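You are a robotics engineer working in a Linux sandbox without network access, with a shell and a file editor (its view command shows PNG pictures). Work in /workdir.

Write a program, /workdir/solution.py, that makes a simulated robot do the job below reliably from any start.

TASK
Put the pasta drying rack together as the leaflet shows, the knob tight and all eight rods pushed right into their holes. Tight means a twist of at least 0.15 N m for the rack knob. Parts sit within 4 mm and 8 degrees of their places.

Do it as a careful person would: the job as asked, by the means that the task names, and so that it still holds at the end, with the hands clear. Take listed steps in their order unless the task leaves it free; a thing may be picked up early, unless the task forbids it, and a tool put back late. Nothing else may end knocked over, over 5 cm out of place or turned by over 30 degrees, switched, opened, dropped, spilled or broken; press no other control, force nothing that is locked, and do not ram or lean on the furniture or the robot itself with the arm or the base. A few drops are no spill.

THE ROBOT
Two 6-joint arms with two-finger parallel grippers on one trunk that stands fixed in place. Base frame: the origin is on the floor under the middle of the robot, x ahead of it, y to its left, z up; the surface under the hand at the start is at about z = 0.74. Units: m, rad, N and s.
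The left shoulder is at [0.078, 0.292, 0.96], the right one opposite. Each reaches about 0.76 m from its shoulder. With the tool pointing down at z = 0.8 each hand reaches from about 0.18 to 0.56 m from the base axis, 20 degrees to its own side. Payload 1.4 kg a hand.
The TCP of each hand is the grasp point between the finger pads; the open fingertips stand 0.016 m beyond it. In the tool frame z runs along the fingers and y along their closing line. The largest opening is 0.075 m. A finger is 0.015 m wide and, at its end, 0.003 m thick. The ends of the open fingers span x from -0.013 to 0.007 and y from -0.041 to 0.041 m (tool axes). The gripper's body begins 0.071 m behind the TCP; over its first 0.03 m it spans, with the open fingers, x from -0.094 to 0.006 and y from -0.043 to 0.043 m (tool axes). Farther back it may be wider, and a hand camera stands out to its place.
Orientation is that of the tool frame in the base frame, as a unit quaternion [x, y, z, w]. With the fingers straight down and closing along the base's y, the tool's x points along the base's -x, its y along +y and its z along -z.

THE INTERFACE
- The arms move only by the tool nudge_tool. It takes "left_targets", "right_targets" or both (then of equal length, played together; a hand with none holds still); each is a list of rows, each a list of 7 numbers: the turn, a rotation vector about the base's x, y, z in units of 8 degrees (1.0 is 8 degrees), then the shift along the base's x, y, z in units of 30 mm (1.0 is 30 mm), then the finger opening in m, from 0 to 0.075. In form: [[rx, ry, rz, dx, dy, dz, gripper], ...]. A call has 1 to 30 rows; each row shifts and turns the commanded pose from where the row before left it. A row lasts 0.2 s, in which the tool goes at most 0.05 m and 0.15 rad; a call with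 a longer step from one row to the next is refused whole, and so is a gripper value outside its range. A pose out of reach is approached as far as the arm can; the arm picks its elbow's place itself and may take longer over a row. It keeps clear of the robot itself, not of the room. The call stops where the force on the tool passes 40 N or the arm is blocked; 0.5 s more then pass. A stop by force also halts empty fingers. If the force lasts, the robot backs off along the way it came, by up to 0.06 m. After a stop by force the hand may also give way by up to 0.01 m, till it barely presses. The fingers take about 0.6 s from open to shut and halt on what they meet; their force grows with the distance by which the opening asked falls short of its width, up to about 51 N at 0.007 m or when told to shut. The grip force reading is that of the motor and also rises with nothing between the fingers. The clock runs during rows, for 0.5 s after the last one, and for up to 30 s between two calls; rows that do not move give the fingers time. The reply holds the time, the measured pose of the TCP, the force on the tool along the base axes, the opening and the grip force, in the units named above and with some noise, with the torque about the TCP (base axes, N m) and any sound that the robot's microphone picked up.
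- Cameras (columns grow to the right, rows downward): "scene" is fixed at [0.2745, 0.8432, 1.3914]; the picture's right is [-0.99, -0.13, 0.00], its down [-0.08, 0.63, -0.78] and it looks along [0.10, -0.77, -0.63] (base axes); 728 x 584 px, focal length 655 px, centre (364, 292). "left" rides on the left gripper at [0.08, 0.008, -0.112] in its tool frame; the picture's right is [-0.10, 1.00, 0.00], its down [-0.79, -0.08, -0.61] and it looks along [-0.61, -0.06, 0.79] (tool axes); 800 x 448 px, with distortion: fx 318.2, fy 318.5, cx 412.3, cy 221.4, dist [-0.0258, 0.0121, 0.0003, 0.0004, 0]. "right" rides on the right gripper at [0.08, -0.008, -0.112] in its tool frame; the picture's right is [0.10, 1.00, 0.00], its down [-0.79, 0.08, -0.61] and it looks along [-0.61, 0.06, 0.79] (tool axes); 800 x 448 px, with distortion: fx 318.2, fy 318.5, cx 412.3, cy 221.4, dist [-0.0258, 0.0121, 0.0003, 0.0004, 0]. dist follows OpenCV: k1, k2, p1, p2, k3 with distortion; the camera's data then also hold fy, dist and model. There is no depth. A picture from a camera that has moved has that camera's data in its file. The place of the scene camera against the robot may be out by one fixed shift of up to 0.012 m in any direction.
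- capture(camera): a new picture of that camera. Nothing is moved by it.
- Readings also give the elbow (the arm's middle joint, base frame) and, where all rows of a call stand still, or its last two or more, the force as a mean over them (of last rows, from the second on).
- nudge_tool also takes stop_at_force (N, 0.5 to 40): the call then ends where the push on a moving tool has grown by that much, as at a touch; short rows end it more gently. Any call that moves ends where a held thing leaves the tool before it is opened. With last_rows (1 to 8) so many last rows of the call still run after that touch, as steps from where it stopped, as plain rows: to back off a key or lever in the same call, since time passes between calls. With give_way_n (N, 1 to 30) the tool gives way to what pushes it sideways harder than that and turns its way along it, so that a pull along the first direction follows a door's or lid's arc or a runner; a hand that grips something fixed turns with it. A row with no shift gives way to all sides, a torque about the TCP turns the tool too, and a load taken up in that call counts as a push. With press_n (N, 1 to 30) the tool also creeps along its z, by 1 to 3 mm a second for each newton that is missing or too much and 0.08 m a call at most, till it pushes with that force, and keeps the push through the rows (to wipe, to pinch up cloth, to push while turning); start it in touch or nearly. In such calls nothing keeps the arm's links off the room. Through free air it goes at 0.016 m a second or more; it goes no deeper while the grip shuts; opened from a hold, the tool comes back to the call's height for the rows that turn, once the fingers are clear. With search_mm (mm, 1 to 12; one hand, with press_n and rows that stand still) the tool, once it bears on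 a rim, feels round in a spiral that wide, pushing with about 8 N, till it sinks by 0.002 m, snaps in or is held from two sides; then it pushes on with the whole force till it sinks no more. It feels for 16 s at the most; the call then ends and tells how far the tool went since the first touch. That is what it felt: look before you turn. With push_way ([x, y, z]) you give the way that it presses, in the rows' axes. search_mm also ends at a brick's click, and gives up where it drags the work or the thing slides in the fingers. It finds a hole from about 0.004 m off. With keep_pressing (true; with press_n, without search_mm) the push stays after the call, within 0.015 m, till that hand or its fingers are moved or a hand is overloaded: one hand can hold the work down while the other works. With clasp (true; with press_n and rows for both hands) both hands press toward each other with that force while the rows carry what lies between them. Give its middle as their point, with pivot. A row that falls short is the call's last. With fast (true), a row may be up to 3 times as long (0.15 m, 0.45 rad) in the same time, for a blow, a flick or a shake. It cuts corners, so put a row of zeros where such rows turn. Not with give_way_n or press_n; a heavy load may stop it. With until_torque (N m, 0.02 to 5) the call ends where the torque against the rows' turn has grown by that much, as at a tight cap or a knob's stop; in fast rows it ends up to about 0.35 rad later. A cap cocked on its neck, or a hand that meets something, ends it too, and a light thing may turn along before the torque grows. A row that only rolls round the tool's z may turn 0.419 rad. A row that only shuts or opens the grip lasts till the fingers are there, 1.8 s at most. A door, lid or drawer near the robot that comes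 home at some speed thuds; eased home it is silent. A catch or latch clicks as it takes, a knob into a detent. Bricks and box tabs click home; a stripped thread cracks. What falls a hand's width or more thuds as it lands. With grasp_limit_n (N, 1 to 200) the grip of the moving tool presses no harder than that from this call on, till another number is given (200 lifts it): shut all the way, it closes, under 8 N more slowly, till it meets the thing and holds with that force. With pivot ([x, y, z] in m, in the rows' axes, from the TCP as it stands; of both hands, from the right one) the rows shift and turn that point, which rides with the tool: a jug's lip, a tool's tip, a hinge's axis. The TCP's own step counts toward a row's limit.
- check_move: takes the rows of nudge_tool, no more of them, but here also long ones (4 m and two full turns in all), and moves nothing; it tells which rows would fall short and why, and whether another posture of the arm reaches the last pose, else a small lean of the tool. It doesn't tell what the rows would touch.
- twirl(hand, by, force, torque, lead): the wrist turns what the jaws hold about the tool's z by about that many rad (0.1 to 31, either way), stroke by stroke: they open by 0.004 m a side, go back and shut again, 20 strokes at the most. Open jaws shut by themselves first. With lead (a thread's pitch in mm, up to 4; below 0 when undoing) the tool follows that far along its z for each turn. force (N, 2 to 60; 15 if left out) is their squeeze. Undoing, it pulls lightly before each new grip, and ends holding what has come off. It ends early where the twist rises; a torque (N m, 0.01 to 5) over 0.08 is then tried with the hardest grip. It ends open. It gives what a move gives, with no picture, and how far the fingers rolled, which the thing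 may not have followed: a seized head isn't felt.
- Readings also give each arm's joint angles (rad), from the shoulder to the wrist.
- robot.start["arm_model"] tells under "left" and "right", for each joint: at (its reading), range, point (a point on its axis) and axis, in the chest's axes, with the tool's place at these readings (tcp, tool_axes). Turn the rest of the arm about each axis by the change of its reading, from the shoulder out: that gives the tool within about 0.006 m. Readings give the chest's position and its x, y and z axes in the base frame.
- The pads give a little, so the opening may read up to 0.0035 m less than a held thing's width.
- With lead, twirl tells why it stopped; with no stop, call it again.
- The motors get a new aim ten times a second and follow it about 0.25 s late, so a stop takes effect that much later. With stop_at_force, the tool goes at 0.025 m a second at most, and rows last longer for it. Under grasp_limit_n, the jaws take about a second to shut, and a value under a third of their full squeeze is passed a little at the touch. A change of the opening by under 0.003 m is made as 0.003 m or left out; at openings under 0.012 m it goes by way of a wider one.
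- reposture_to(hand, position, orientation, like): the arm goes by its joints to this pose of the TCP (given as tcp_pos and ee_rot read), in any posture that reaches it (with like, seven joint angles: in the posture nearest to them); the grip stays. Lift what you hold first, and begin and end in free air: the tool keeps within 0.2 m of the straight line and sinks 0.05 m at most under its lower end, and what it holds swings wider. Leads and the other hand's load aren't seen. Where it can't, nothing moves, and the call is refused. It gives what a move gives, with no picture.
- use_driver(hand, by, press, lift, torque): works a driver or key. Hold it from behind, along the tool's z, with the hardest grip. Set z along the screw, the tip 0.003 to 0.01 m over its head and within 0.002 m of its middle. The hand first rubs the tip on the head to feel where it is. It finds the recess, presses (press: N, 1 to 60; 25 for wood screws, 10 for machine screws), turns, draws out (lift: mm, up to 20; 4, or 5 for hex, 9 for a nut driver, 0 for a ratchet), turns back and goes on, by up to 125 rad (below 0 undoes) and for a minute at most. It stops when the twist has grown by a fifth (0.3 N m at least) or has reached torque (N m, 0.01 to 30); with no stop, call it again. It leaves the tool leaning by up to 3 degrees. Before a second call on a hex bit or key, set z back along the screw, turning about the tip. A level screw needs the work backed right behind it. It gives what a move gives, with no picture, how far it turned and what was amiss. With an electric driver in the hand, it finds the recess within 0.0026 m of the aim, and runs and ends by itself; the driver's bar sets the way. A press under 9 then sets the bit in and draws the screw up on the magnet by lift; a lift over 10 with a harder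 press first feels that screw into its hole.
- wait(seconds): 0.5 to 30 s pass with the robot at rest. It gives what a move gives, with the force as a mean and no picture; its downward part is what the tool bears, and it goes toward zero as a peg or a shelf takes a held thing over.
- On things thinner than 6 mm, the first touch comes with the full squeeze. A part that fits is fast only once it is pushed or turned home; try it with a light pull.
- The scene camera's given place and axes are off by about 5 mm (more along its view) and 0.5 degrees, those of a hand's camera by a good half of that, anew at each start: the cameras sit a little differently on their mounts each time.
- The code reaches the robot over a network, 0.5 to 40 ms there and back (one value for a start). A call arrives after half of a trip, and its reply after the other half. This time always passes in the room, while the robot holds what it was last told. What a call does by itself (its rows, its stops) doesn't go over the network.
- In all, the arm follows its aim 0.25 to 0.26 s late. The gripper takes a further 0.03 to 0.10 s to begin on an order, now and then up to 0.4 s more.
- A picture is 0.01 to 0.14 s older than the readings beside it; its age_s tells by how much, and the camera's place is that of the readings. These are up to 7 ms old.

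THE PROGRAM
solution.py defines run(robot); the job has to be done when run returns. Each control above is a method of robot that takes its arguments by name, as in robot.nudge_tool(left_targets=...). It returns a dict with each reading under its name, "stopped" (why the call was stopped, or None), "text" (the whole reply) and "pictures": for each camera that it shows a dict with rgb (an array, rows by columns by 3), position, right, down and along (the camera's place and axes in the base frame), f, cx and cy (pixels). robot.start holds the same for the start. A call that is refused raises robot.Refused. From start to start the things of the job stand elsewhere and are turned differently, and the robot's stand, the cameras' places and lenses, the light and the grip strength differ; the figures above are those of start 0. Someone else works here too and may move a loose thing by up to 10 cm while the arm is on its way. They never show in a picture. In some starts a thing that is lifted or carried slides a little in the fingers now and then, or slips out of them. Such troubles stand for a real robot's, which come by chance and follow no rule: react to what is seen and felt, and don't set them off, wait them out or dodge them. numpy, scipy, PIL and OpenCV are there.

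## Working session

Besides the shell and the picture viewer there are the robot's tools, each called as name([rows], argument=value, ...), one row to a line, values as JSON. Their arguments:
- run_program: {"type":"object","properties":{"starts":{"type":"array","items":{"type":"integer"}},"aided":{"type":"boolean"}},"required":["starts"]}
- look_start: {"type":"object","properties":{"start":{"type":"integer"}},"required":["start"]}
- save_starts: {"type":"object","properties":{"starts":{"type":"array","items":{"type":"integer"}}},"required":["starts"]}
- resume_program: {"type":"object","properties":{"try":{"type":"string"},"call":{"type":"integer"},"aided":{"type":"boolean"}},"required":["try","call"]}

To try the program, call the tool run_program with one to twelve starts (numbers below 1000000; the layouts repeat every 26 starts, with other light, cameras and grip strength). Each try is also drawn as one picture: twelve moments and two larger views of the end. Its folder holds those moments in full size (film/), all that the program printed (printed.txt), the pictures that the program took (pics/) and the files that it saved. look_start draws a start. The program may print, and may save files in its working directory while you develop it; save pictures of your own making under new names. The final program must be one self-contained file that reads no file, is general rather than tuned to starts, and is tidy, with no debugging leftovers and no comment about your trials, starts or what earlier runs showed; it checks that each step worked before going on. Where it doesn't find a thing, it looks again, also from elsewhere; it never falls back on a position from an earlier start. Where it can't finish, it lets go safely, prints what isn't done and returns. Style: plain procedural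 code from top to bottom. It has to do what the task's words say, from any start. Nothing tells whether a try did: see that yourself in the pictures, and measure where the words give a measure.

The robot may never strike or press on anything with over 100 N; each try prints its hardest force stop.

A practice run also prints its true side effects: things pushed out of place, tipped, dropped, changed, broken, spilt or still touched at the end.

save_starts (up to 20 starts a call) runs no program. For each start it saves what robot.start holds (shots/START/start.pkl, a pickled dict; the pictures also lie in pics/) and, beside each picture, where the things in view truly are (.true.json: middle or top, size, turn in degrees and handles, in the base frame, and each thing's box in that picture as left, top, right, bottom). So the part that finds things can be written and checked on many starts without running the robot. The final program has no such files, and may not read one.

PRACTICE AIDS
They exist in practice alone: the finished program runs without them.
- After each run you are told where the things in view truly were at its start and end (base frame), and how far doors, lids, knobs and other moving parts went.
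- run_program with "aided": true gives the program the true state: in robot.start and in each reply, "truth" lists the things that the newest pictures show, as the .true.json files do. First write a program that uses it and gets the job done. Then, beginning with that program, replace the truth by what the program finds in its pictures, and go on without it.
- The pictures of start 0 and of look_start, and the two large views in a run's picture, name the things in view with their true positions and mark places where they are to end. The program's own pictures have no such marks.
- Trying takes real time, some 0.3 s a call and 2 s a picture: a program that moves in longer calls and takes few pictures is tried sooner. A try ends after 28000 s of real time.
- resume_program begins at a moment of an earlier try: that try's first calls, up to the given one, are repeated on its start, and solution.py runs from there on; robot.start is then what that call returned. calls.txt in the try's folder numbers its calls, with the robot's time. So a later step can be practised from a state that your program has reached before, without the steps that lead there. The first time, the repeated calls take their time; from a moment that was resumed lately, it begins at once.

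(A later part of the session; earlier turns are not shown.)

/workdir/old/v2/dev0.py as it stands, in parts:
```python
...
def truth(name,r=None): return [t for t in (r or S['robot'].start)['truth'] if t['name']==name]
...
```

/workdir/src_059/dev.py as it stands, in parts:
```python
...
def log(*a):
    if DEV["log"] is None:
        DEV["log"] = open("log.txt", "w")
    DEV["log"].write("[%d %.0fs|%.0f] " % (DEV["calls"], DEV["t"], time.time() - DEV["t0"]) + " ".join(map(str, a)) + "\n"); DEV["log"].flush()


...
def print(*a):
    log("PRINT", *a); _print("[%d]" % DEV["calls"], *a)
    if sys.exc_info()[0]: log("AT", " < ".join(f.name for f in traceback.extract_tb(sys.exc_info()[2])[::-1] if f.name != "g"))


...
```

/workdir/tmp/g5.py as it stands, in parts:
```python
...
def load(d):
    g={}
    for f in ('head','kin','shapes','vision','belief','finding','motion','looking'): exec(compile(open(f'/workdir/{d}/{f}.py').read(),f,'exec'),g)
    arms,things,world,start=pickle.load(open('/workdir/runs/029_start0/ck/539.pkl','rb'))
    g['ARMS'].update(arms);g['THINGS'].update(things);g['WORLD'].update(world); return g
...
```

View /workdir/tmp/m.png

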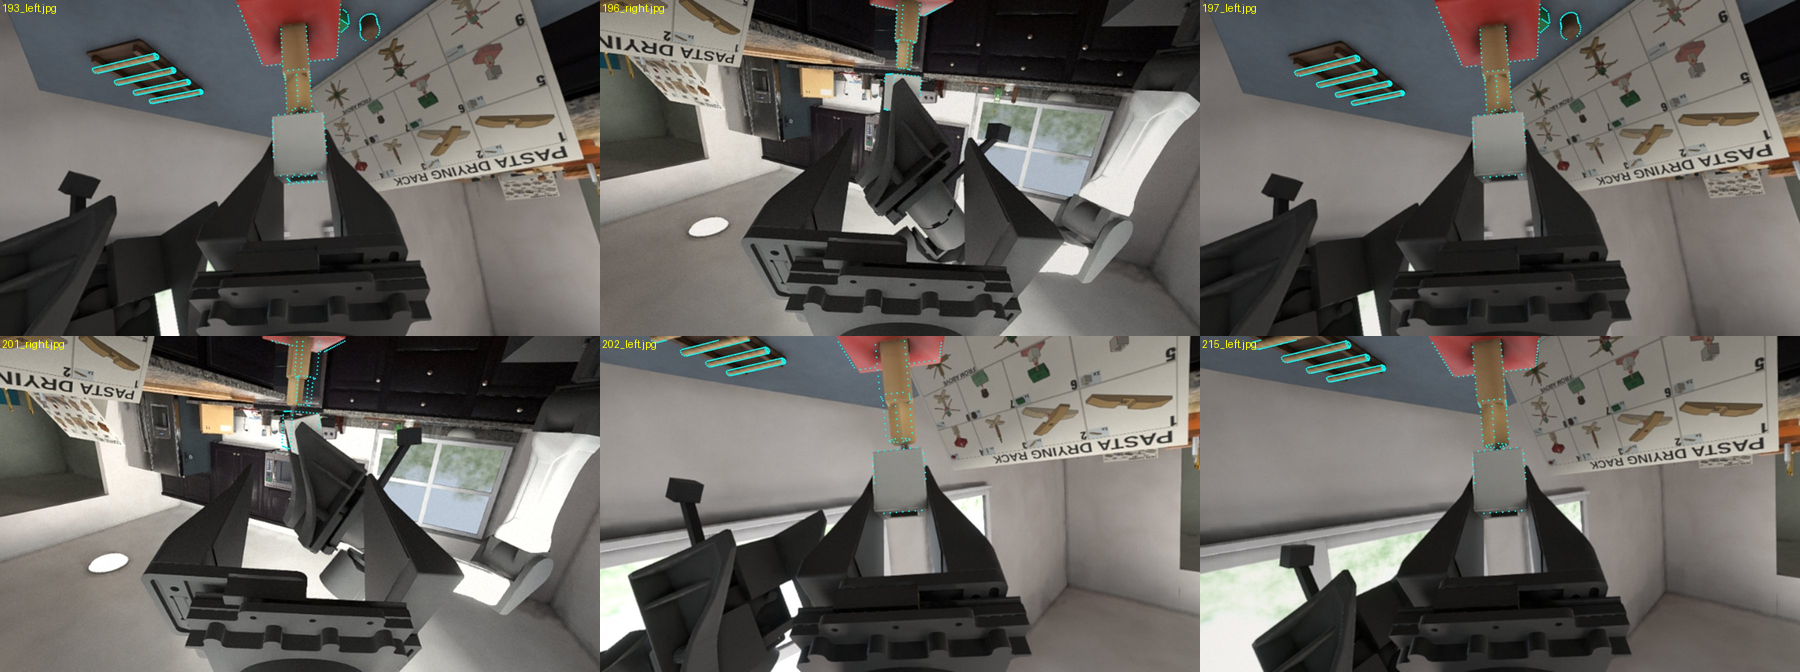

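```bash
cd /workdir && cat tmp/lib.py; grep -H "search_in_hand (True\|search_in_hand (np.True" runs/05[0-9]*/log.txt | cut -c1-170; echo; for r in runs/05[0-9]*; do [ -f $r/truth.jsonl ] && echo -n "$r "; done | wc -w; grep -c "search_in_hand" runs/059*/log.txt
```

```text
import pickle,json,time,sys,types
for f in ('head','kin','shapes','vision','belief','finding','motion','looking','handling','task'): exec(compile(open(f'/workdir/src/{f}.py').read(),f,'exec'))
np.set_printoptions(precision=3,suppress=True,linewidth=200)
def true_pose(t):
    y=np.radians(t['yaw'])
    if t['name']=='rack post': R=rz(y)@rx(-np.pi/2)
    elif t['name']=='drying rod': R=rz(y)@ry(np.pi/2)
    else: R=rz(y)
    return pose(t['centre'],R)
def draw(pic,Ss,sc=1):
    im=cv2.resize(pic['rgb'],None,fx=sc,fy=sc,interpolation=cv2.INTER_CUBIC)
    for S in Ss:
        for i,(u,v) in enumerate(S['uv']):
            cv2.circle(im,(int(round(((u+.5)*sc-.5)*4)),int(round(((v+.5)*sc-.5)*4))),3,(0,255,255),-1,cv2.LINE_AA,2)
    return im
def save(f,im): cv2.imwrite('/workdir/tmp/'+f,im[...,::-1])
def load_truth(s):
    st=pickle.load(open(f'/workdir/shots/{s}/start.pkl','rb'));begin(types.SimpleNamespace(start=st))
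    TR={}
    for c in('scene','left','right'):
        for t in json.load(open(f'/workdir/shots/{s}/pics/000_{c}.true.json'))['things']: TR[(t['name'],tuple(t['centre']))]=t
    for t in TR.values():
        if t['name'] in SHAPES: enter(t['name'],true_pose(t))
    for side in (1,-1):
        rods=[t for t in TR.values() if t['name']=='drying rod' and t['centre'][1]*side>0]
        assert len(rods)==4
        rest=pose([*np.mean([t['centre'] for t in rods],0)[:2],TABLE],rz(np.radians(rods[0]['yaw'])))
        for rod,o in zip(RODS[4*len(WORLD['rests']):],ROD_ROW): enter(rod,rest@pose([0,o,ROD_ON_REST],ry(np.pi/2)))
        WORLD['rests'].append(rest)
    return st,TR
def load_ck(path):
    arms,things,world,start=pickle.load(open(path,'rb'))
    ARMS.update(arms);THINGS.clear();THINGS.update(things);WORLD.update(world);WORLD['robot']=types.SimpleNamespace(start=start)
def load_pic(f):
    p=json.load(open(f+'.json')); p['rgb']=cv2.imread(f+'.png')[...,::-1].copy()
    return develop(p,f.split('_')[-1])
def free_fit(p,camera,C0=None,doubt=(.006,.02)):
    """true camera pose for a picture with things fixed"""
    saved=snapshot(); P=WORLD['P']; 
    if C0 is not None:
        M=inv(ARMS[camera]['mount'])@inv(tool_pose(camera))@C0
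        e=ARMS[camera]['errors'].copy(); e[MOUNT]=np.concatenate([M[:3,3],turn_vector(M)]); ARMS[camera]['errors']=e
    pic=develop(p,camera); i=np.arange(SIZE)[SLOT[camera]][MOUNT]
    for k in range(2):
        WORLD['P']=np.zeros((SIZE,SIZE)); WORLD['P'][i,i]=np.array([doubt[0]]*3+[doubt[1]]*3)**2
        sc,_=fit_picture(pic,[n for n in THINGS if n in SHAPES and n not in RODS])
    C=camera_state(pic)[0]; restore(saved); WORLD['P']=P
    return C,sc
def pic_of(run,call):
    import glob
    caps=[int(l.split()[0]) for l in open('/workdir/runs/%s/calls.txt'%run) if l.strip().endswith('capture')]
    files=[f for f in sorted(glob.glob('/workdir/runs/%s/pics/*.png'%run),key=lambda f:int(f.split('/')[-1].split('_')[0])) if '/000_' not in f]
    return load_pic(files[caps.index(call)-len(caps)][:-4])
runs/050_start139/log.txt:[604 887s|8]   search_in_hand (True, '[-9.7  0.2 33.1] [  0.  -34.2   0.1]')
runs/050_start139/log.txt:[605 887s|11]   search_in_hand (True, '[-10.1   0.1  33.7] [  0.3 -34.2   0.2]')
runs/050_start139/log.txt:[610 901s|31]   search_in_hand (True, '[-10.3   0.1  33.9] [  0.3 -34.2   0.2]')
runs/058_start264/log.txt:[173 207s|376]   search_in_hand (True, '[ 0.2  0.5 -3.9] [  -0.6 -140.8   -0.4]')
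runs/058_start280/log.txt:[45 70s|139]   search_in_hand (True, '[-32.2  -1.   29.2] [   0.3 -145.1    0.1]')
runs/059_start283/log.txt:[194 239s|507]   search_in_hand (True, '[ 2.7  0.5 10.2] [  -0.5 -146.9    0.2]')
runs/059_start286/log.txt:[167 210s|445]   search_in_hand (True, '[2.4 0.4 0.7] [  -0.6 -137.3   -0.3]')
runs/059_start287/log.txt:[429 660s|1310]   search_in_hand (True, '[-15.8  -0.2  24.6] [ -0.2 -50.6  -0.3]')
runs/059_start297/log.txt:[459 721s|1402]   search_in_hand (True, '[-21.1   0.   14.3] [  0.3 -70.   -0.1]')
runs/059_start297/log.txt:[558 858s|1597]   search_in_hand (True, '[-20.8  -0.4  22.1] [  0.  -65.    0.1]')
runs/059_start297/log.txt:[594 904s|1677]   search_in_hand (True, '[-20.6  -0.2  15.2] [ -0.  -69.6  -0. ]')
runs/059_start304/log.txt:[197 243s|514]   search_in_hand (True, '[1.4 0.3 6.1] [  -0.1 -123.3   -0.1]')
runs/059_start304/log.txt:[276 311s|683]   search_in_hand (True, '[2.8 0.5 1.4] [   0.2 -117.2    0.3]')
runs/059_start304/log.txt:[283 318s|699]   search_in_hand (True, '[-0.2  0.5 -0.9] [   0.2 -116.7    0.3]')
runs/059_start304/log.txt:[314 363s|799]   search_in_hand (True, '[-2.7  0.5 -4.7] [   0.3 -138.2    0.7]')

25
runs/059_start283/log.txt:5
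runs/059_start284/log.txt:9
runs/059_start286/log.txt:6
runs/059_start287/log.txt:20
runs/059_start288/log.txt:0
runs/059_start291/log.txt:9
runs/059_start292/log.txt:11
runs/059_start293/log.txt:9
runs/059_start294/log.txt:0
runs/059_start296/log.txt:5
runs/059_start297/log.txt:23
runs/059_start304/log.txt:9
```

```bash
cd /workdir && cat > tmp/st1.py <<'E'
import re,glob,json,pickle,os,numpy as np
FULL={'LO':'lower foot bar','UP':'upper foot bar','PO':'rack post','RE':'red hub','SP':'white spacer','GR':'green hub','KN':'rack knob'}
rows=[]
for r in sorted(glob.glob('runs/04[5-9]*')+glob.glob('runs/05*')):
    if not (os.path.exists(r+'/truth.jsonl') and os.path.exists(r+'/log.txt')): continue
    tr=[json.loads(l) for l in open(r+'/truth.jsonl')]
    seen=set()
    for l in open(r+'/log.txt'):
        m=re.match(r'\[(\d+) .*?\]   see (\w+) (.*?)\|',l)
        if not m: continue
        c=int(m[1]); 
        if c in seen: continue
        seen.add(c)
        sc=dict((a,float(b)) for a,b in re.findall(r'(\w\w) ([\d.]+)/',m[3]))
        low=[a for a in sc if sc[a]<0.35]
        if not low or max(sc.values())<0.75: continue
        f=r+'/ck/%03d_m.pkl'%c
        if not os.path.exists(f): continue
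        A,T,W,_=pickle.load(open(f,'rb'))
        if W['site'] is None: continue
        for a in low:
            n=FULL.get(a) or [k for k in T if k.startswith('rod') or 'rod' in k and k.endswith(a[1])][0:1]
            if a not in FULL:
                n=[k for k in T if 'rod' in k and k.endswith(a[1])]
                if not n: continue
                n=n[0]
            if n not in T or T[n]['parent'] or n in W['rack']: continue
            p=T[n]['T'][:3,3]; tn=FULL.get(a,'drying rod')
            t=[x for cc,t in tr if cc==c for x in t if x['name']==tn]
            d=min([np.linalg.norm(np.array(x['centre'])-p) for x in t],default=np.nan)
            rows.append((r[5:],c,m[2],a,sc[a],round(d*1e3,1),list(sc).index(a)))
for x in rows: 
    if not x[0].startswith('059_start294'): print(*x)
E
python3 tmp/st1.py | awk '{k=$1" "$4; if (n[k]++<3) print}' | head -150
```

```text
045_start10 37 scene SP 0.11 4.0 3
045_start10 37 scene r4 0.1 3.8 7
045_start10 47 left UP 0.09 63.5 0
045_start10 109 scene r4 0.21 3.3 8
045_start10 118 scene SP 0.06 3.1 3
045_start10 118 scene r4 0.02 39.0 8
045_start15 473 scene r6 0.05 302.8 7
045_start15 529 scene r6 0.02 254.1 7
045_start19 250 right GR 0.3 8.1 0
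045_start19 253 right GR 0.28 8.1 0
045_start21 247 right KN 0.07 72.4 0
045_start39 41 right LO 0.07 59.9 0
045_start5 151 left r6 0.0 7.5 1
045_start5 287 left r5 0.0 7.3 1
045_start5 315 left r8 0.23 8.3 1
045_start5 315 left r7 0.2 7.2 2
045_start8 113 scene r5 0.04 8.8 7
045_start8 113 scene r6 0.06 8.7 8
045_start8 121 scene r5 0.09 8.8 8
045_start8 121 scene r6 0.05 8.6 9
045_start8 385 scene r8 0.05 45.8 10
045_start8 442 scene r7 0.04 47.6 10
045_start8 499 scene r6 0.04 45.1 7
045_start9 39 right LO 0.28 72.7 0
058_start263 111 right r8 0.34 13.8 5
058_start263 445 right r6 0.26 8.4 1
058_start269 377 left r6 0.33 11.9 2
058_start269 437 left r6 0.34 11.0 1
058_start270 31 left LO 0.13 62.1 0
058_start270 33 right LO 0.21 17.4 0
058_start273 38 scene SP 0.15 50.1 3
058_start275 79 left r3 0.23 15.0 1
058_start275 515 scene r1 0.14 372.8 6
058_start279 72 right PO 0.0 4.9 2
058_start284 199 right SP 0.09 48.8 0
059_start287 53 right SP 0.26 5.9 3
059_start287 72 left PO 0.0 54.2 0
059_start296 31 left LO 0.09 57.5 0
059_start296 445 right r2 0.29 7.0 1
059_start296 458 left r2 0.34 7.0 6
059_start296 498 right r1 0.21 6.7 1
059_start296 503 right r1 0.22 7.3 1
059_start297 69 right UP 0.19 48.8 0
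059_start297 69 right r8 0.33 17.8 1
059_start297 71 right r8 0.33 17.8 4
059_start297 74 right r8 0.05 17.9 2
059_start297 178 right r6 0.3 13.4 3
059_start297 183 right r6 0.28 13.4 3
059_start297 394 right r6 0.29 13.2 2
059_start304 58 left GR 0.0 8.6 4
```

```bash
cd /workdir && cat src/motion.py; awk -F'[][ ]' '$2>=37 && $2<=42' runs/059_start294/log.txt | cut -c1-200
```

```text
# ---------------------------------------------------------------- moving soft, rubbing joints

FRICTION = np.array([4.0, 11.0, 7.5, 5.5, 6.0, 4.7]) * 1e-3
JOINT_STEP = np.array([0.12, 0.14, 0.16, 0.14, 0.15, 0.2])
LEVER = np.array([0.55, 0.6, 0.45, 0.3, 0.2, 0.15])
MASS = {LOWER: 0.14, UPPER: 0.14, POST: 0.08, RED: 0.05, GREEN: 0.05, SPACER: 0.015, KNOB: 0.015}
AIM_LOST = np.diag([0.015] * 3 + [0.05] * 3) ** 2
ARMS_APART = 0.02
OPEN = 0.075


class Setback(Exception):
    """A step did not go as planned."""


def read_joints(reply, hand):
    """The joint readings, sharpened with the more finely given place of the TCP."""
    q = np.delete(np.array(reply[hand + "_joint angles"], float), 2)
    J = jacobian(hand, q)[:3]
    return q + J.T @ np.linalg.solve(J @ J.T + 0.06 * np.eye(3), reply[hand + "_tcp_pos"] - forward(hand, q)[:3, 3])


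def begin(robot):
    start = robot.start
    WORLD.update({"robot": robot, "P": np.zeros((SIZE, SIZE)), "table tint": {}, "rests": [], "leaflet": None, "table": (0, -1, 1), "site": None,
                  "rack": [], "tight": False, "pair": {}, "chosen": {}, "holes": {}, "home": set(), "inspected": False,
                  "rounds": 0, "failures": 0, "chance": np.random.default_rng(1)})
    THINGS.clear()
    for hand in SIDE:
        q = read_joints(start, hand)
        ARMS[hand] = {"q": q, "aim": forward(hand, q), "errors": ARM_ERRORS.copy(), "way": np.zeros(6), "load": np.zeros(6), "push": np.zeros(6),
                      "friction": FRICTION.copy(), "droop": np.zeros(6),
                      "lag doubt": np.diag(np.concatenate([0.25 * FRICTION, np.full(6, 0.002), np.full(6, 0.004)]) ** 2),
                      "width": start[hand + "_grip_width"], "opening": OPEN,
                      "mount": inv(forward(hand, q)) @ stated_pose(start["pictures"][hand])}
        WORLD["P"][SLOT[hand], SLOT[hand]] = arm_doubt(hand)
    put("scene", stated_pose(start["pictures"]["scene"]), [0.008] * 3 + [0.008] * 3)


def ask(control, **arguments):
    """Calls one of the robot's controls and takes in the readings of its reply."""
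    reply = getattr(WORLD["robot"], control)(**arguments)
    for hand in SIDE:
        note_joints(hand, read_joints(reply, hand))
        ARMS[hand]["width"] = reply[hand + "_grip_width"]
    return reply


def carried(hand):
    return [name for name in THINGS if carrier(name) == hand]


def load_torque(hand, q, push):
    """The torque on the joints from what the hand carries, and from its push on the world: a force and a moment at the TCP."""
    torque = -jacobian(hand, q).T @ push
    for name in carried(hand):
        if THINGS[name]["parent"] == hand:
            torque -= 9.81 * MASS.get(name, 0.007) * jacobian(hand, q, THINGS[name]["T"][:3, 3])[2]
    return torque


def play(aims, **options):
    """Sends each hand's commanded poses, a row each; returns the last reply."""
    count = max(len(poses) for poses in aims.values())
    rows = {}
    for hand, poses in aims.items():
        poses = [ARMS[hand]["aim"]] + poses + poses[-1:] * (count - len(poses))
        rows[hand] = [np.roll(step_between(A, B), 3) / np.repeat([np.radians(8), 0.03], 3) for A, B in zip(poses, poses[1:])]
    pieces = [int(max(max(np.linalg.norm(r[i][:3]) / 1.07, np.linalg.norm(r[i][3:]) / 1.66) for r in rows.values())) + 1 for i in range(count)]
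    rows = {hand: [[*map(float, row / n), ARMS[hand]["opening"]] for row, n in zip(rows[hand], pieces) for _ in range(n)] for hand in rows}
    for first in range(0, sum(pieces), 30):
        reply = ask("nudge_tool", **{hand + "_targets": rows[hand][first:first + 30] for hand in rows}, **options)
        if "out of reach" in reply["text"]:
            reply["stopped"] = reply["stopped"] or "an arm fell short"
        if reply["stopped"]:
            for hand in SIDE:
                lose_aim(hand)
            return reply
    for hand in aims:
        ARMS[hand]["aim"] = aims[hand][-1]
    return reply


def lose_aim(hand):
    """After the robot has set the commanded pose by itself, it is taken to lie where the tool is."""
    ARMS[hand]["aim"] = forward(hand, ARMS[hand]["q"])
    ARMS[hand]["lag doubt"][12:, 12:] += AIM_LOST


def joint_lag(hand):
    """How far each joint is commanded beyond where it is."""
    arm = ARMS[hand]
    return np.linalg.solve(jacobian(hand, true_joints(hand)), step_between(forward(hand, arm["q"]), arm["aim"]))


def pull_on(hand):
    """How far each joint is pulled towards slipping, from -1 to 1."""
    arm = ARMS[hand]
    return np.clip((joint_lag(hand) - arm["droop"] + load_torque(hand, true_joints(hand), arm["push"]) / STIFFNESS) / arm["friction"], -1, 1)


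def leading_aims(hand, Q, push):
    """Commanded poses that lead the wanted joint angles by droop, load and friction, while the push changes to a new one.

    Also gives how each joint is last pulled."""
    arm, last, pull, aims = ARMS[hand], true_joints(hand), pull_on(hand), []
    for q, reading, wrench in zip(Q, readings_for(hand, Q), np.linspace(arm["push"], push, len(Q) + 1)[1:]):
        pull = np.clip(pull + (q - last) / 0.001, -1, 1)
        lead = arm["droop"] + arm["friction"] * pull - load_torque(hand, q, wrench) / STIFFNESS
        aims.append(displaced(forward(hand, reading), jacobian(hand, q) @ lead))
        last = q
    return aims, pull


def learn_lag(hand, pull, steps):
    """Refines the joints' friction and droop, and the commanded pose itself, from where a move through free air has ended."""
    arm = ARMS[hand]
    way, P = np.abs(steps).sum(0), arm["lag doubt"]
    keep = np.repeat([1, np.exp(-way.sum()), 1], 6)
    fresh = np.concatenate([0.1 * FRICTION * min(way.sum(), 1), np.sqrt(1 - keep[6:12] ** 2) * [2, 3, 4, 4, 2, 2] * 1e-3, np.full(6, 1e-4)])
    P = P * np.outer(keep, keep) + np.diag(fresh ** 2)
    guess = keep * np.concatenate([arm["friction"], arm["droop"], np.zeros(6)])
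    used = (np.abs(pull) == 1) & (way > 0.0015)
    J = jacobian(hand, true_joints(hand))
    H, weakest = np.hstack([np.diag(pull), np.eye(6), np.linalg.inv(J)])[used], np.linalg.svd(J)[2][-1, used]
    noise = np.eye(len(H)) * (0.0013 + 0.04 * np.abs(steps[-2:]).max()) ** 2 + 0.007 ** 2 * np.outer(weakest, weakest)
    miss = (joint_lag(hand) + arm["load"] / STIFFNESS)[used] - H @ guess
    if miss @ np.linalg.solve(H @ P @ H.T + noise, miss) > 60:
        P[12:, 12:] += AIM_LOST
    gain = np.linalg.solve(H @ P @ H.T + noise, H @ P).T
    guess = guess + gain @ miss
    arm.update({"friction": np.clip(guess[:6], 0.4 * FRICTION, 2.2 * FRICTION), "droop": guess[6:12],
                "aim": displaced(arm["aim"], -guess[12:]), "lag doubt": P - gain @ H @ P})


def follow(paths, free=True, pushes=None, fingers_first=False, **options):
    """Leads each hand along rows of joint angles, at whose end it pushes as given. A stop that was not asked for is a setback."""
    starts = {hand: true_joints(hand) for hand in paths}
    pushes = pushes or dict.fromkeys(paths, np.zeros(6))
    led = {hand: leading_aims(hand, Q, pushes[hand]) for hand, Q in paths.items()}
    reply = play({hand: [ARMS[hand]["aim"]] * fingers_first + aims for hand, (aims, _) in led.items()}, **options)
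    for hand, Q in paths.items():
        push = np.zeros(6) if reply["stopped"] else pushes[hand]
        ARMS[hand].update(push=push, load=load_torque(hand, ARMS[hand]["q"], push))
        if free and not reply["stopped"]:
            learn_lag(hand, led[hand][1], np.diff([starts[hand], *Q], axis=0))
    if reply["stopped"] and not options:
        raise Setback("a move was stopped: %s" % reply["stopped"])
    return reply


def timed(hand, Q, pace=1.0):
    """Rows along a line of joint angles that start and end gently, and over which the joints' errors change slowly."""
    poses = forward(hand, Q)
    steps = np.array([step_between(A, B) for A, B in zip(poses, poses[1:])])
    effort = np.max([np.linalg.norm(steps[:, :3], axis=1) / 0.04, np.linalg.norm(steps[:, 3:], axis=1) / 0.125,
                     np.abs(np.diff(Q, axis=0) / JOINT_STEP).max(1)], 0) / pace
    effort = np.maximum(effort, np.abs(np.diff(Q - readings_for(hand, Q), axis=0)).max(1) / 0.014) + 1e-6
    along = np.concatenate([[0], np.cumsum(effort)])
    count = int(np.ceil(along[-1] + 1.4))
    steps = np.minimum(1, np.minimum(0.45 * np.arange(1, count + 1), 0.28 * np.arange(count, 0, -1)))
    return np.column_stack([np.interp(np.cumsum(steps) / steps.sum() * along[-1], along, column) for column in np.transpose(Q)])


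def reached(hand, poses):
    """The joint angles for poses of the tool."""
    Q, room = joints_for(hand, np.asarray(poses))
    if room.min() < 0.012:
        raise Setback("a pose lies out of the %s arm's reach" % hand)
    return Q


def rows_through(hand, poses, pace):
    return timed(hand, np.vstack([true_joints(hand), reached(hand, poses)]), pace)


def straight_rows(hand, T, pace):
    A = tool_pose(hand)
    step = step_between(A, T)
    count = int(np.linalg.norm(step / np.repeat([0.012, 0.08], 3))) + 1
    return rows_through(hand, [displaced(A, step * (i + 1) / count) for i in range(count)], pace)


def go_straight(hand, T, pace=0.5, free=True):
    return follow({hand: straight_rows(hand, T, pace)}, free)


def fine_step(hand, T, point, weights):
    """The joint step that best brings the tool to T, seeing that every joint that moves lands a little off, more so if it turns back.

    The point is in the tool frame; the weights turn its miss, and that of the tool's turn, into shares of what is allowed."""
    miss = weights @ step_between(tool_pose(hand) @ pose(point), T @ pose(point))
    J = weights @ jacobian(hand, true_joints(hand), point)
    best, pull = (miss @ miss, np.zeros(6)), pull_on(hand)
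    for used in list(product((False, True), repeat=6))[1:]:
        K, step = J[:, list(used)], np.zeros(6)
        step[list(used)] = np.linalg.solve(K.T @ K + 50 * np.eye(K.shape[1]), K.T @ miss)
        landing = np.multiply(used, 0.0008 + 0.08 * ARMS[hand]["friction"] * np.abs(np.sign(step) - pull))
        cost = np.sum((J @ step - miss) ** 2) + np.sum((J * landing) ** 2)
        if cost < best[0] and np.abs(step[list(used)]).min() > 0.002:
            best = (cost, step)
    return np.linalg.norm(miss), best[1]


def allowing(across, along, angle, way=UP):
    """Weights for a miss across and along a way, and for a miss in the turn."""
    return block_diag((np.eye(3) - np.outer(way, way)) / across + np.outer(way, way) / along, np.eye(3) / angle)


def settle(aims, tries=2):
    """Corrects each hand that is farther from its aim (pose, point, weights) than is allowed."""
    for _ in range(tries):
        steps = {hand: fine_step(hand, *aim) for hand, aim in aims.items()}
        paths = {hand: timed(hand, true_joints(hand) + [0 * step, step], 0.5) if miss > 12 else [true_joints(hand) + step]
                 for hand, (miss, step) in steps.items() if miss > 1 and step.any()}
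        if paths:
            follow(paths)


def grip(hand, opening):
    """Opens or shuts the fingers where they are."""
    ARMS[hand]["opening"] = opening
    play({hand: [ARMS[hand]["aim"]]})


# ---------------------------------------------------------------- keeping clear of things

def fixture_boxes():
    """The leaflet and the rods' rests, each a plate with two ridges."""
    boxes = [] if WORLD["leaflet"] is None else [(WORLD["leaflet"], np.array([0.055, 0.23, 0.16]))]
    for rest in WORLD["rests"]:
        boxes.append((rest @ pose([0, 0, 0.003]), np.array([0.06, 0.09, 0.003])))
        boxes += [(rest @ pose([x, 0, 0.01]), np.array([0.006, 0.088, 0.01])) for x in (-0.046, 0.046)]
    return boxes


def obstacles(skip=()):
    return [box for name in known() if name not in skip for box in part_boxes(name, where(name))] + fixture_boxes()


def balls_of(name, T):
    return np.column_stack([apply(T, SHAPES[name]["balls"][:, :3]), SHAPES[name]["balls"][:, 3]])


def load_balls(hand):
    return np.vstack([NO_BALLS] + [balls_of(name, inv(tool_pose(hand)) @ where(name)) for name in carried(hand)])


def arm_gaps(hand, centres, radii, other):
    """For each set of an arm's balls, the gap to the other arm at its rows of joint angles."""
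    others, sizes = arm_balls(OTHER[hand], np.asarray(other), ARMS[OTHER[hand]]["width"])
    apart = (cdist(centres.reshape(-1, 3), others.reshape(-1, 3)) - np.tile(sizes, len(others))).min(1)
    return (apart.reshape(len(centres), -1) - radii).min(1) - ARMS_APART


def gaps(hand, Q, width, boxes, extra=NO_BALLS, other=()):
    """For each set of joint angles, the least gap (up to 0.05 m) between the arm with extra balls and the table, the trunk,
    the boxes and the other arm at its rows of joint angles. The arm's bulk keeps farther off than the fingers do."""
    Q = np.asarray(Q)
    centres, radii = arm_balls(hand, Q.reshape(-1, 6), width, extra)
    radii = radii + np.where(radii > 0.0185, 0.005, 0)
    front = FINGER_BALLS + len(PALM) + len(extra) + 3
    gap = (np.minimum(box_distance(centres, boxes), centres[..., 2] - TABLE) - radii).min(1)
    gap = np.minimum(gap, (box_distance(centres[:, :front], TRUNK_BOXES) - radii[:front]).min(1))
    if len(other):
        gap = np.minimum(gap, arm_gaps(hand, centres, radii, other))
    return np.minimum(gap, 0.05).reshape(Q.shape[:-1])


def joint_line(vias):
    pieces = [np.linspace(a, b, int(np.abs(b - a) @ LEVER / 0.03) + 2)[1:] for a, b in zip(vias, vias[1:])]
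    return np.vstack([vias[0]] + pieces)


def route(hand, goal, margin=0.03):
    """A line of joint angles from where the arm is to the goal that keeps clear of everything."""
    start, chance = true_joints(hand), WORLD["chance"]
    around = max(ARMS[hand]["width"], ARMS[hand]["opening"]), obstacles(carried(hand)), load_balls(hand), [true_joints(OTHER[hand])]
    ends = gaps(hand, [start, goal], *around)
    low, high = np.minimum(LOW + [0.2, 0.2, 1.2, 0.2, 0.2, 0.2], np.minimum(start, goal)), np.maximum(HIGH - 0.2, np.maximum(start, goal))

    def shortfall(vias):
        Q = joint_line([start] + vias + [goal])
        tools = forward(hand, Q)[:, :3, 3]
        need = np.minimum(*[end - 0.002 + 0.25 * np.linalg.norm(tools - tools[i], axis=1) for i, end in ((0, ends[0]), (-1, ends[1]))])
        lack = np.minimum(need, margin) - gaps(hand, Q, *around)
        return 60 * max(lack.max(), 0) + 0.1 * np.abs(np.diff(Q, axis=0)).max(1).sum(), lack.max(), vias

    def raised(q, up, back):
        T = forward(hand, q)
        T = shifted(T, up * UP - back * unit((T[:3, 3] - arm_base(hand)) * [1, 1, 0]))
        return np.clip(solve_arm(hand, T)[0], low, high)

    best = shortfall([])
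    for attempt in range(260):
        if best[1] <= 0 and (not best[2] or attempt >= 10) or best[1] < 0.3 * margin and attempt >= 100:
            break
        if attempt < 10 or attempt % 3 == 0 or not best[2]:
            up, back = chance.uniform(0, 0.04 + 0.03 * min(attempt, 8), 2), chance.uniform(-0.02, 0.03 * min(attempt, 8), 2)
            f = chance.uniform(0, 0.4)
            vias = [raised(start + f * (goal - start), up[0], back[0]), raised(goal + f * (start - goal), up[1], back[1])]
        else:
            vias = [np.clip(q + chance.normal(0, chance.choice([0.06, 0.15, 0.4]), 6) * chance.integers(0, 2, 6), low, high) for q in best[2]]
        best = min(best, shortfall(vias), key=lambda b: b[0])
    if best[1] > 0.7 * margin:
        raise Setback("the %s arm finds no clear way" % hand)
    return joint_line([start] + best[2] + [goal])


def travel(hand, T):
    follow({hand: timed(hand, route(hand, reached(hand, T)))})


def back_off(hands, distance=0.05):
    """Draws the hands back along their fingers, as far as they can reach."""
    paths = {}
    for hand in hands:
        poses = np.array([backed(tool_pose(hand), d) for d in np.arange(distance, 0, -0.01)[::-1]])
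        poses = poses[np.minimum.accumulate(joints_for(hand, poses)[1]) > 0.012]
        paths[hand] = rows_through(hand, poses, 0.5) if len(poses) else [true_joints(hand)]
    follow(paths)


def ease_off(hand, way):
    """Takes a hand that is close to something along a way, as far as it can reach without coming closer to anything."""
    poses = np.array([shifted(tool_pose(hand), part * way) for part in np.linspace(0, 1, 7)])
    Q, room = joints_for(hand, poses)
    gap = gaps(hand, Q, ARMS[hand]["width"], obstacles(carried(hand)))
    clear = np.logical_and.accumulate((room[1:] > 0.012) & (gap[1:] > min(gap[0], 0.007) - 0.0015 * (1 + WORLD["failures"])))
    if clear.any():
        follow({hand: rows_through(hand, poses[1:][clear], 0.25)}, False)


def stand_back(hand):
    T = pose([0.3, 0.42 * SIDE[hand], 1.0], tool_axes(0.2 * SIDE[hand], 0.25))
    if np.linalg.norm(tool_pose(hand)[:3, 3] - T[:3, 3]) > 0.03:
        travel(hand, T)
[38 61s|209]   see right SP 0.98/0.2 RE 0.01/0.8 LO 0.93/0.7 GR 0.97/0.9 | 
[40 64s|212]   move right miss [13.2  6.7 24.5] F[-5.5, -2.3, 8.7] M-0.01 w27.1 | 
[41 65s|214]   grip right 48.0
```

```bash
cd /workdir/src && grep -n "check_hold\|search_in_hand\|compare(" *.py | grep -v "^x" && cat ../tmp/ed.py && sed -n 335,412p task.py
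```

```text
dev.py:127:logged("search_in_hand", lambda r, p, n, s, h: (r, show(THINGS[n]["T"])))
handling.py:348:    check_hold(name)
handling.py:355:def check_hold(name, others=(), pic=None):
handling.py:363:    scores = compare(pic, [name, *others])
handling.py:364:    if scores[0] < 0.75 and search_in_hand(pic, name, scores[0], before if name in RODS else THINGS[name]["T"]):
handling.py:365:        scores = compare(pic, [name, *others])
handling.py:369:def search_in_hand(pic, name, score, held):
handling.py:389:    check_hold(name, others)
looking.py:90:def compare(pic, names, others=3):
looking.py:99:    return compare(picture(camera), names)
task.py:124:        if max(*look(OTHER[hand], [name, *guides])[1:], *check_hold(name, guides)) < AGREES:
task.py:270:    if min(compare(pic, [GREEN, RED, KNOB, SPACER])[:2]) < AGREES:
task.py:335:    agreed = max(check_hold(rod, [hub, POST, LOWER, UPPER], pic))
import os; os.chdir('/workdir/src')
def sub(f,a,b):
    s=open(f).read(); assert a in s,(f,a); open(f,'w').write(s.replace(a,b,1))
def between(f,a,b,new):
    s=open(f).read(); i=s.index(a); j=s.index(b,i) if b else len(s); open(f,'w').write(s[:i]+new+s[j:])
    agreed = max(check_hold(rod, [hub, POST, LOWER, UPPER], pic))
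    mouth, T = mouth_of(hole), where(rod)
    if agreed > AGREES and tip_in(rod, hole)[2] < 0.001:
        C = inv(camera_state(pic)[0])
        face = project(pic, apply(C @ mouth, ring(0.009, 0, count=24)))[None]
        end = project(pic, apply(C @ T, np.vstack([ring(0.002, ROD_HALF - back) for back in np.arange(0.003, 0.022, 0.002)])))[None]
        if lookup(pic["maps"][SHAPES[hub]["colour"]], end).mean() > 0.1:
            THINGS[rod]["askew"] = True
            raise Setback("the hub shows where a rod's tip should be")
        colour, light = pic["maps"]["loose " + SHAPES[hub]["colour"]], np.log(pic["smooth"] + 4).mean(2)
        light -= np.average(lookup(light, face), weights=lookup(colour, face) + 1e-6)
        dark = ramp(light, -0.25, -0.85)
        paint = colour * (1 - dark)
        wood = cv2.dilate(pic["maps"]["loose wood"] * ramp(light, -0.2, 0.3), np.ones((3, 3))) * (1 - dark - paint)
        loosen(hub, [0.0004, 0.0004, 0.0002, 0, 0, 0.015])
        measure_arc(pic, hub, apply(mouth, 0.001 * UP), mouth[:3, 2], dark, paint)
        measure_arc(pic, rod, apply(T, (ROD_HALF - 0.001) * UP), T[:3, 2], wood, dark + paint)
    return agreed


def push_pair():
    """Pushes two rods into opposite holes at once, so that each holds the rack against the other. Later tries aim a little to one side."""
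    pair, aside = WORLD["pair"], dict.fromkeys(SIDE, np.zeros(2))

    def aim(hand, depth):
        T = hole_pose(pair[hand], depth) @ pose([*aside[hand] * (depth < 0.005), 0])
        return tool_for(rods[hand], nearest_turn(rods[hand], T))

    def depth_of(hand):
        return tip_in(rods[hand], pair[hand])[2]

    def look_at_tips(hands):
        if max(sight_tip(rods[hand], pair[hand]) for hand in hands) < AGREES:
            raise Setback("the rack is not where it was")

    def push(force):
        paths = {hand: reached(hand, [aim(hand, depth_of(hand) + 0.001)] * 3) for hand in SIDE}
        follow(paths, False, {hand: np.append(force * hole_pose(pair[hand], 0)[:3, 2], np.zeros(3)) for hand in SIDE})

    rods = {hand: carried(hand)[0] for hand in SIDE if carried(hand)}
    outside = list(rods)
    shake_rack(0.002, 0.003)
    for hand in outside:
        carry(rods[hand], rod_job(rods[hand], hand), [pair[hand][0], POST])
        sight_tip(rods[hand], pair[hand])
    rods.update({hand: retake_rod(hand, pair[hand]) for hand in SIDE if hand not in outside})
    for attempt in range(6):
        if outside:
            aside.update({hand: WORLD["chance"].uniform(-1, 1, 2) * 0.0015 * (attempt + WORLD["failures"] > 1) for hand in outside})
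            follow({hand: straight_rows(hand, aim(hand, -0.007), 0.2) for hand in outside}, not attempt)
            shake_rack(0.001 * attempt, 0.002 + 0.003 * attempt)
            for _ in range(2):
                look_at_tips(outside)
                settle({hand: (aim(hand, -0.005), apply(THINGS[rods[hand]]["T"], ROD_HALF * UP),
                               allowing(0.0005, 0.0015, 0.02, hole_pose(pair[hand], 0)[:3, 2])) for hand in outside})
            for depth in (0.004, 0.01):
                follow({hand: straight_rows(hand, aim(hand, depth), 0.1) for hand in outside}, False)
        for force in (2, 4, 6, 8, 9, 2):
            push(force)
        if depth_of("left") + depth_of("right") > 2 * HOLE_DEPTH - 0.006:
            break
        shake_rack(0.005, 0.015)
        look_at_tips(SIDE)
        outside = [hand for hand in SIDE if depth_of(hand) < 0.008]
        follow({hand: [true_joints(hand)] * 2 for hand in SIDE}, False)
    else:
        raise Setback("a rod does not go into the %s" % pair["left"][0])
    for hand, rod in rods.items():
        if slipped_out(rod):
            raise Setback("a rod has slipped out of the fingers")
    for hand, rod in rods.items():
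        ARMS[hand]["opening"] = approach_opening(rod)
        sit_in(rod, pair[hand], HOLE_DEPTH, 0.0007)
    WORLD["chosen"], WORLD["home"] = {}, WORLD["home"] | set(pair.values())
    play({hand: [ARMS[hand]["aim"]] for hand in SIDE})
    back_off(SIDE)
    shake_rack(0.004, 0.006)
    check_rods([rod for hand, rod in rods.items() if unseen(hand, [rod])])
```

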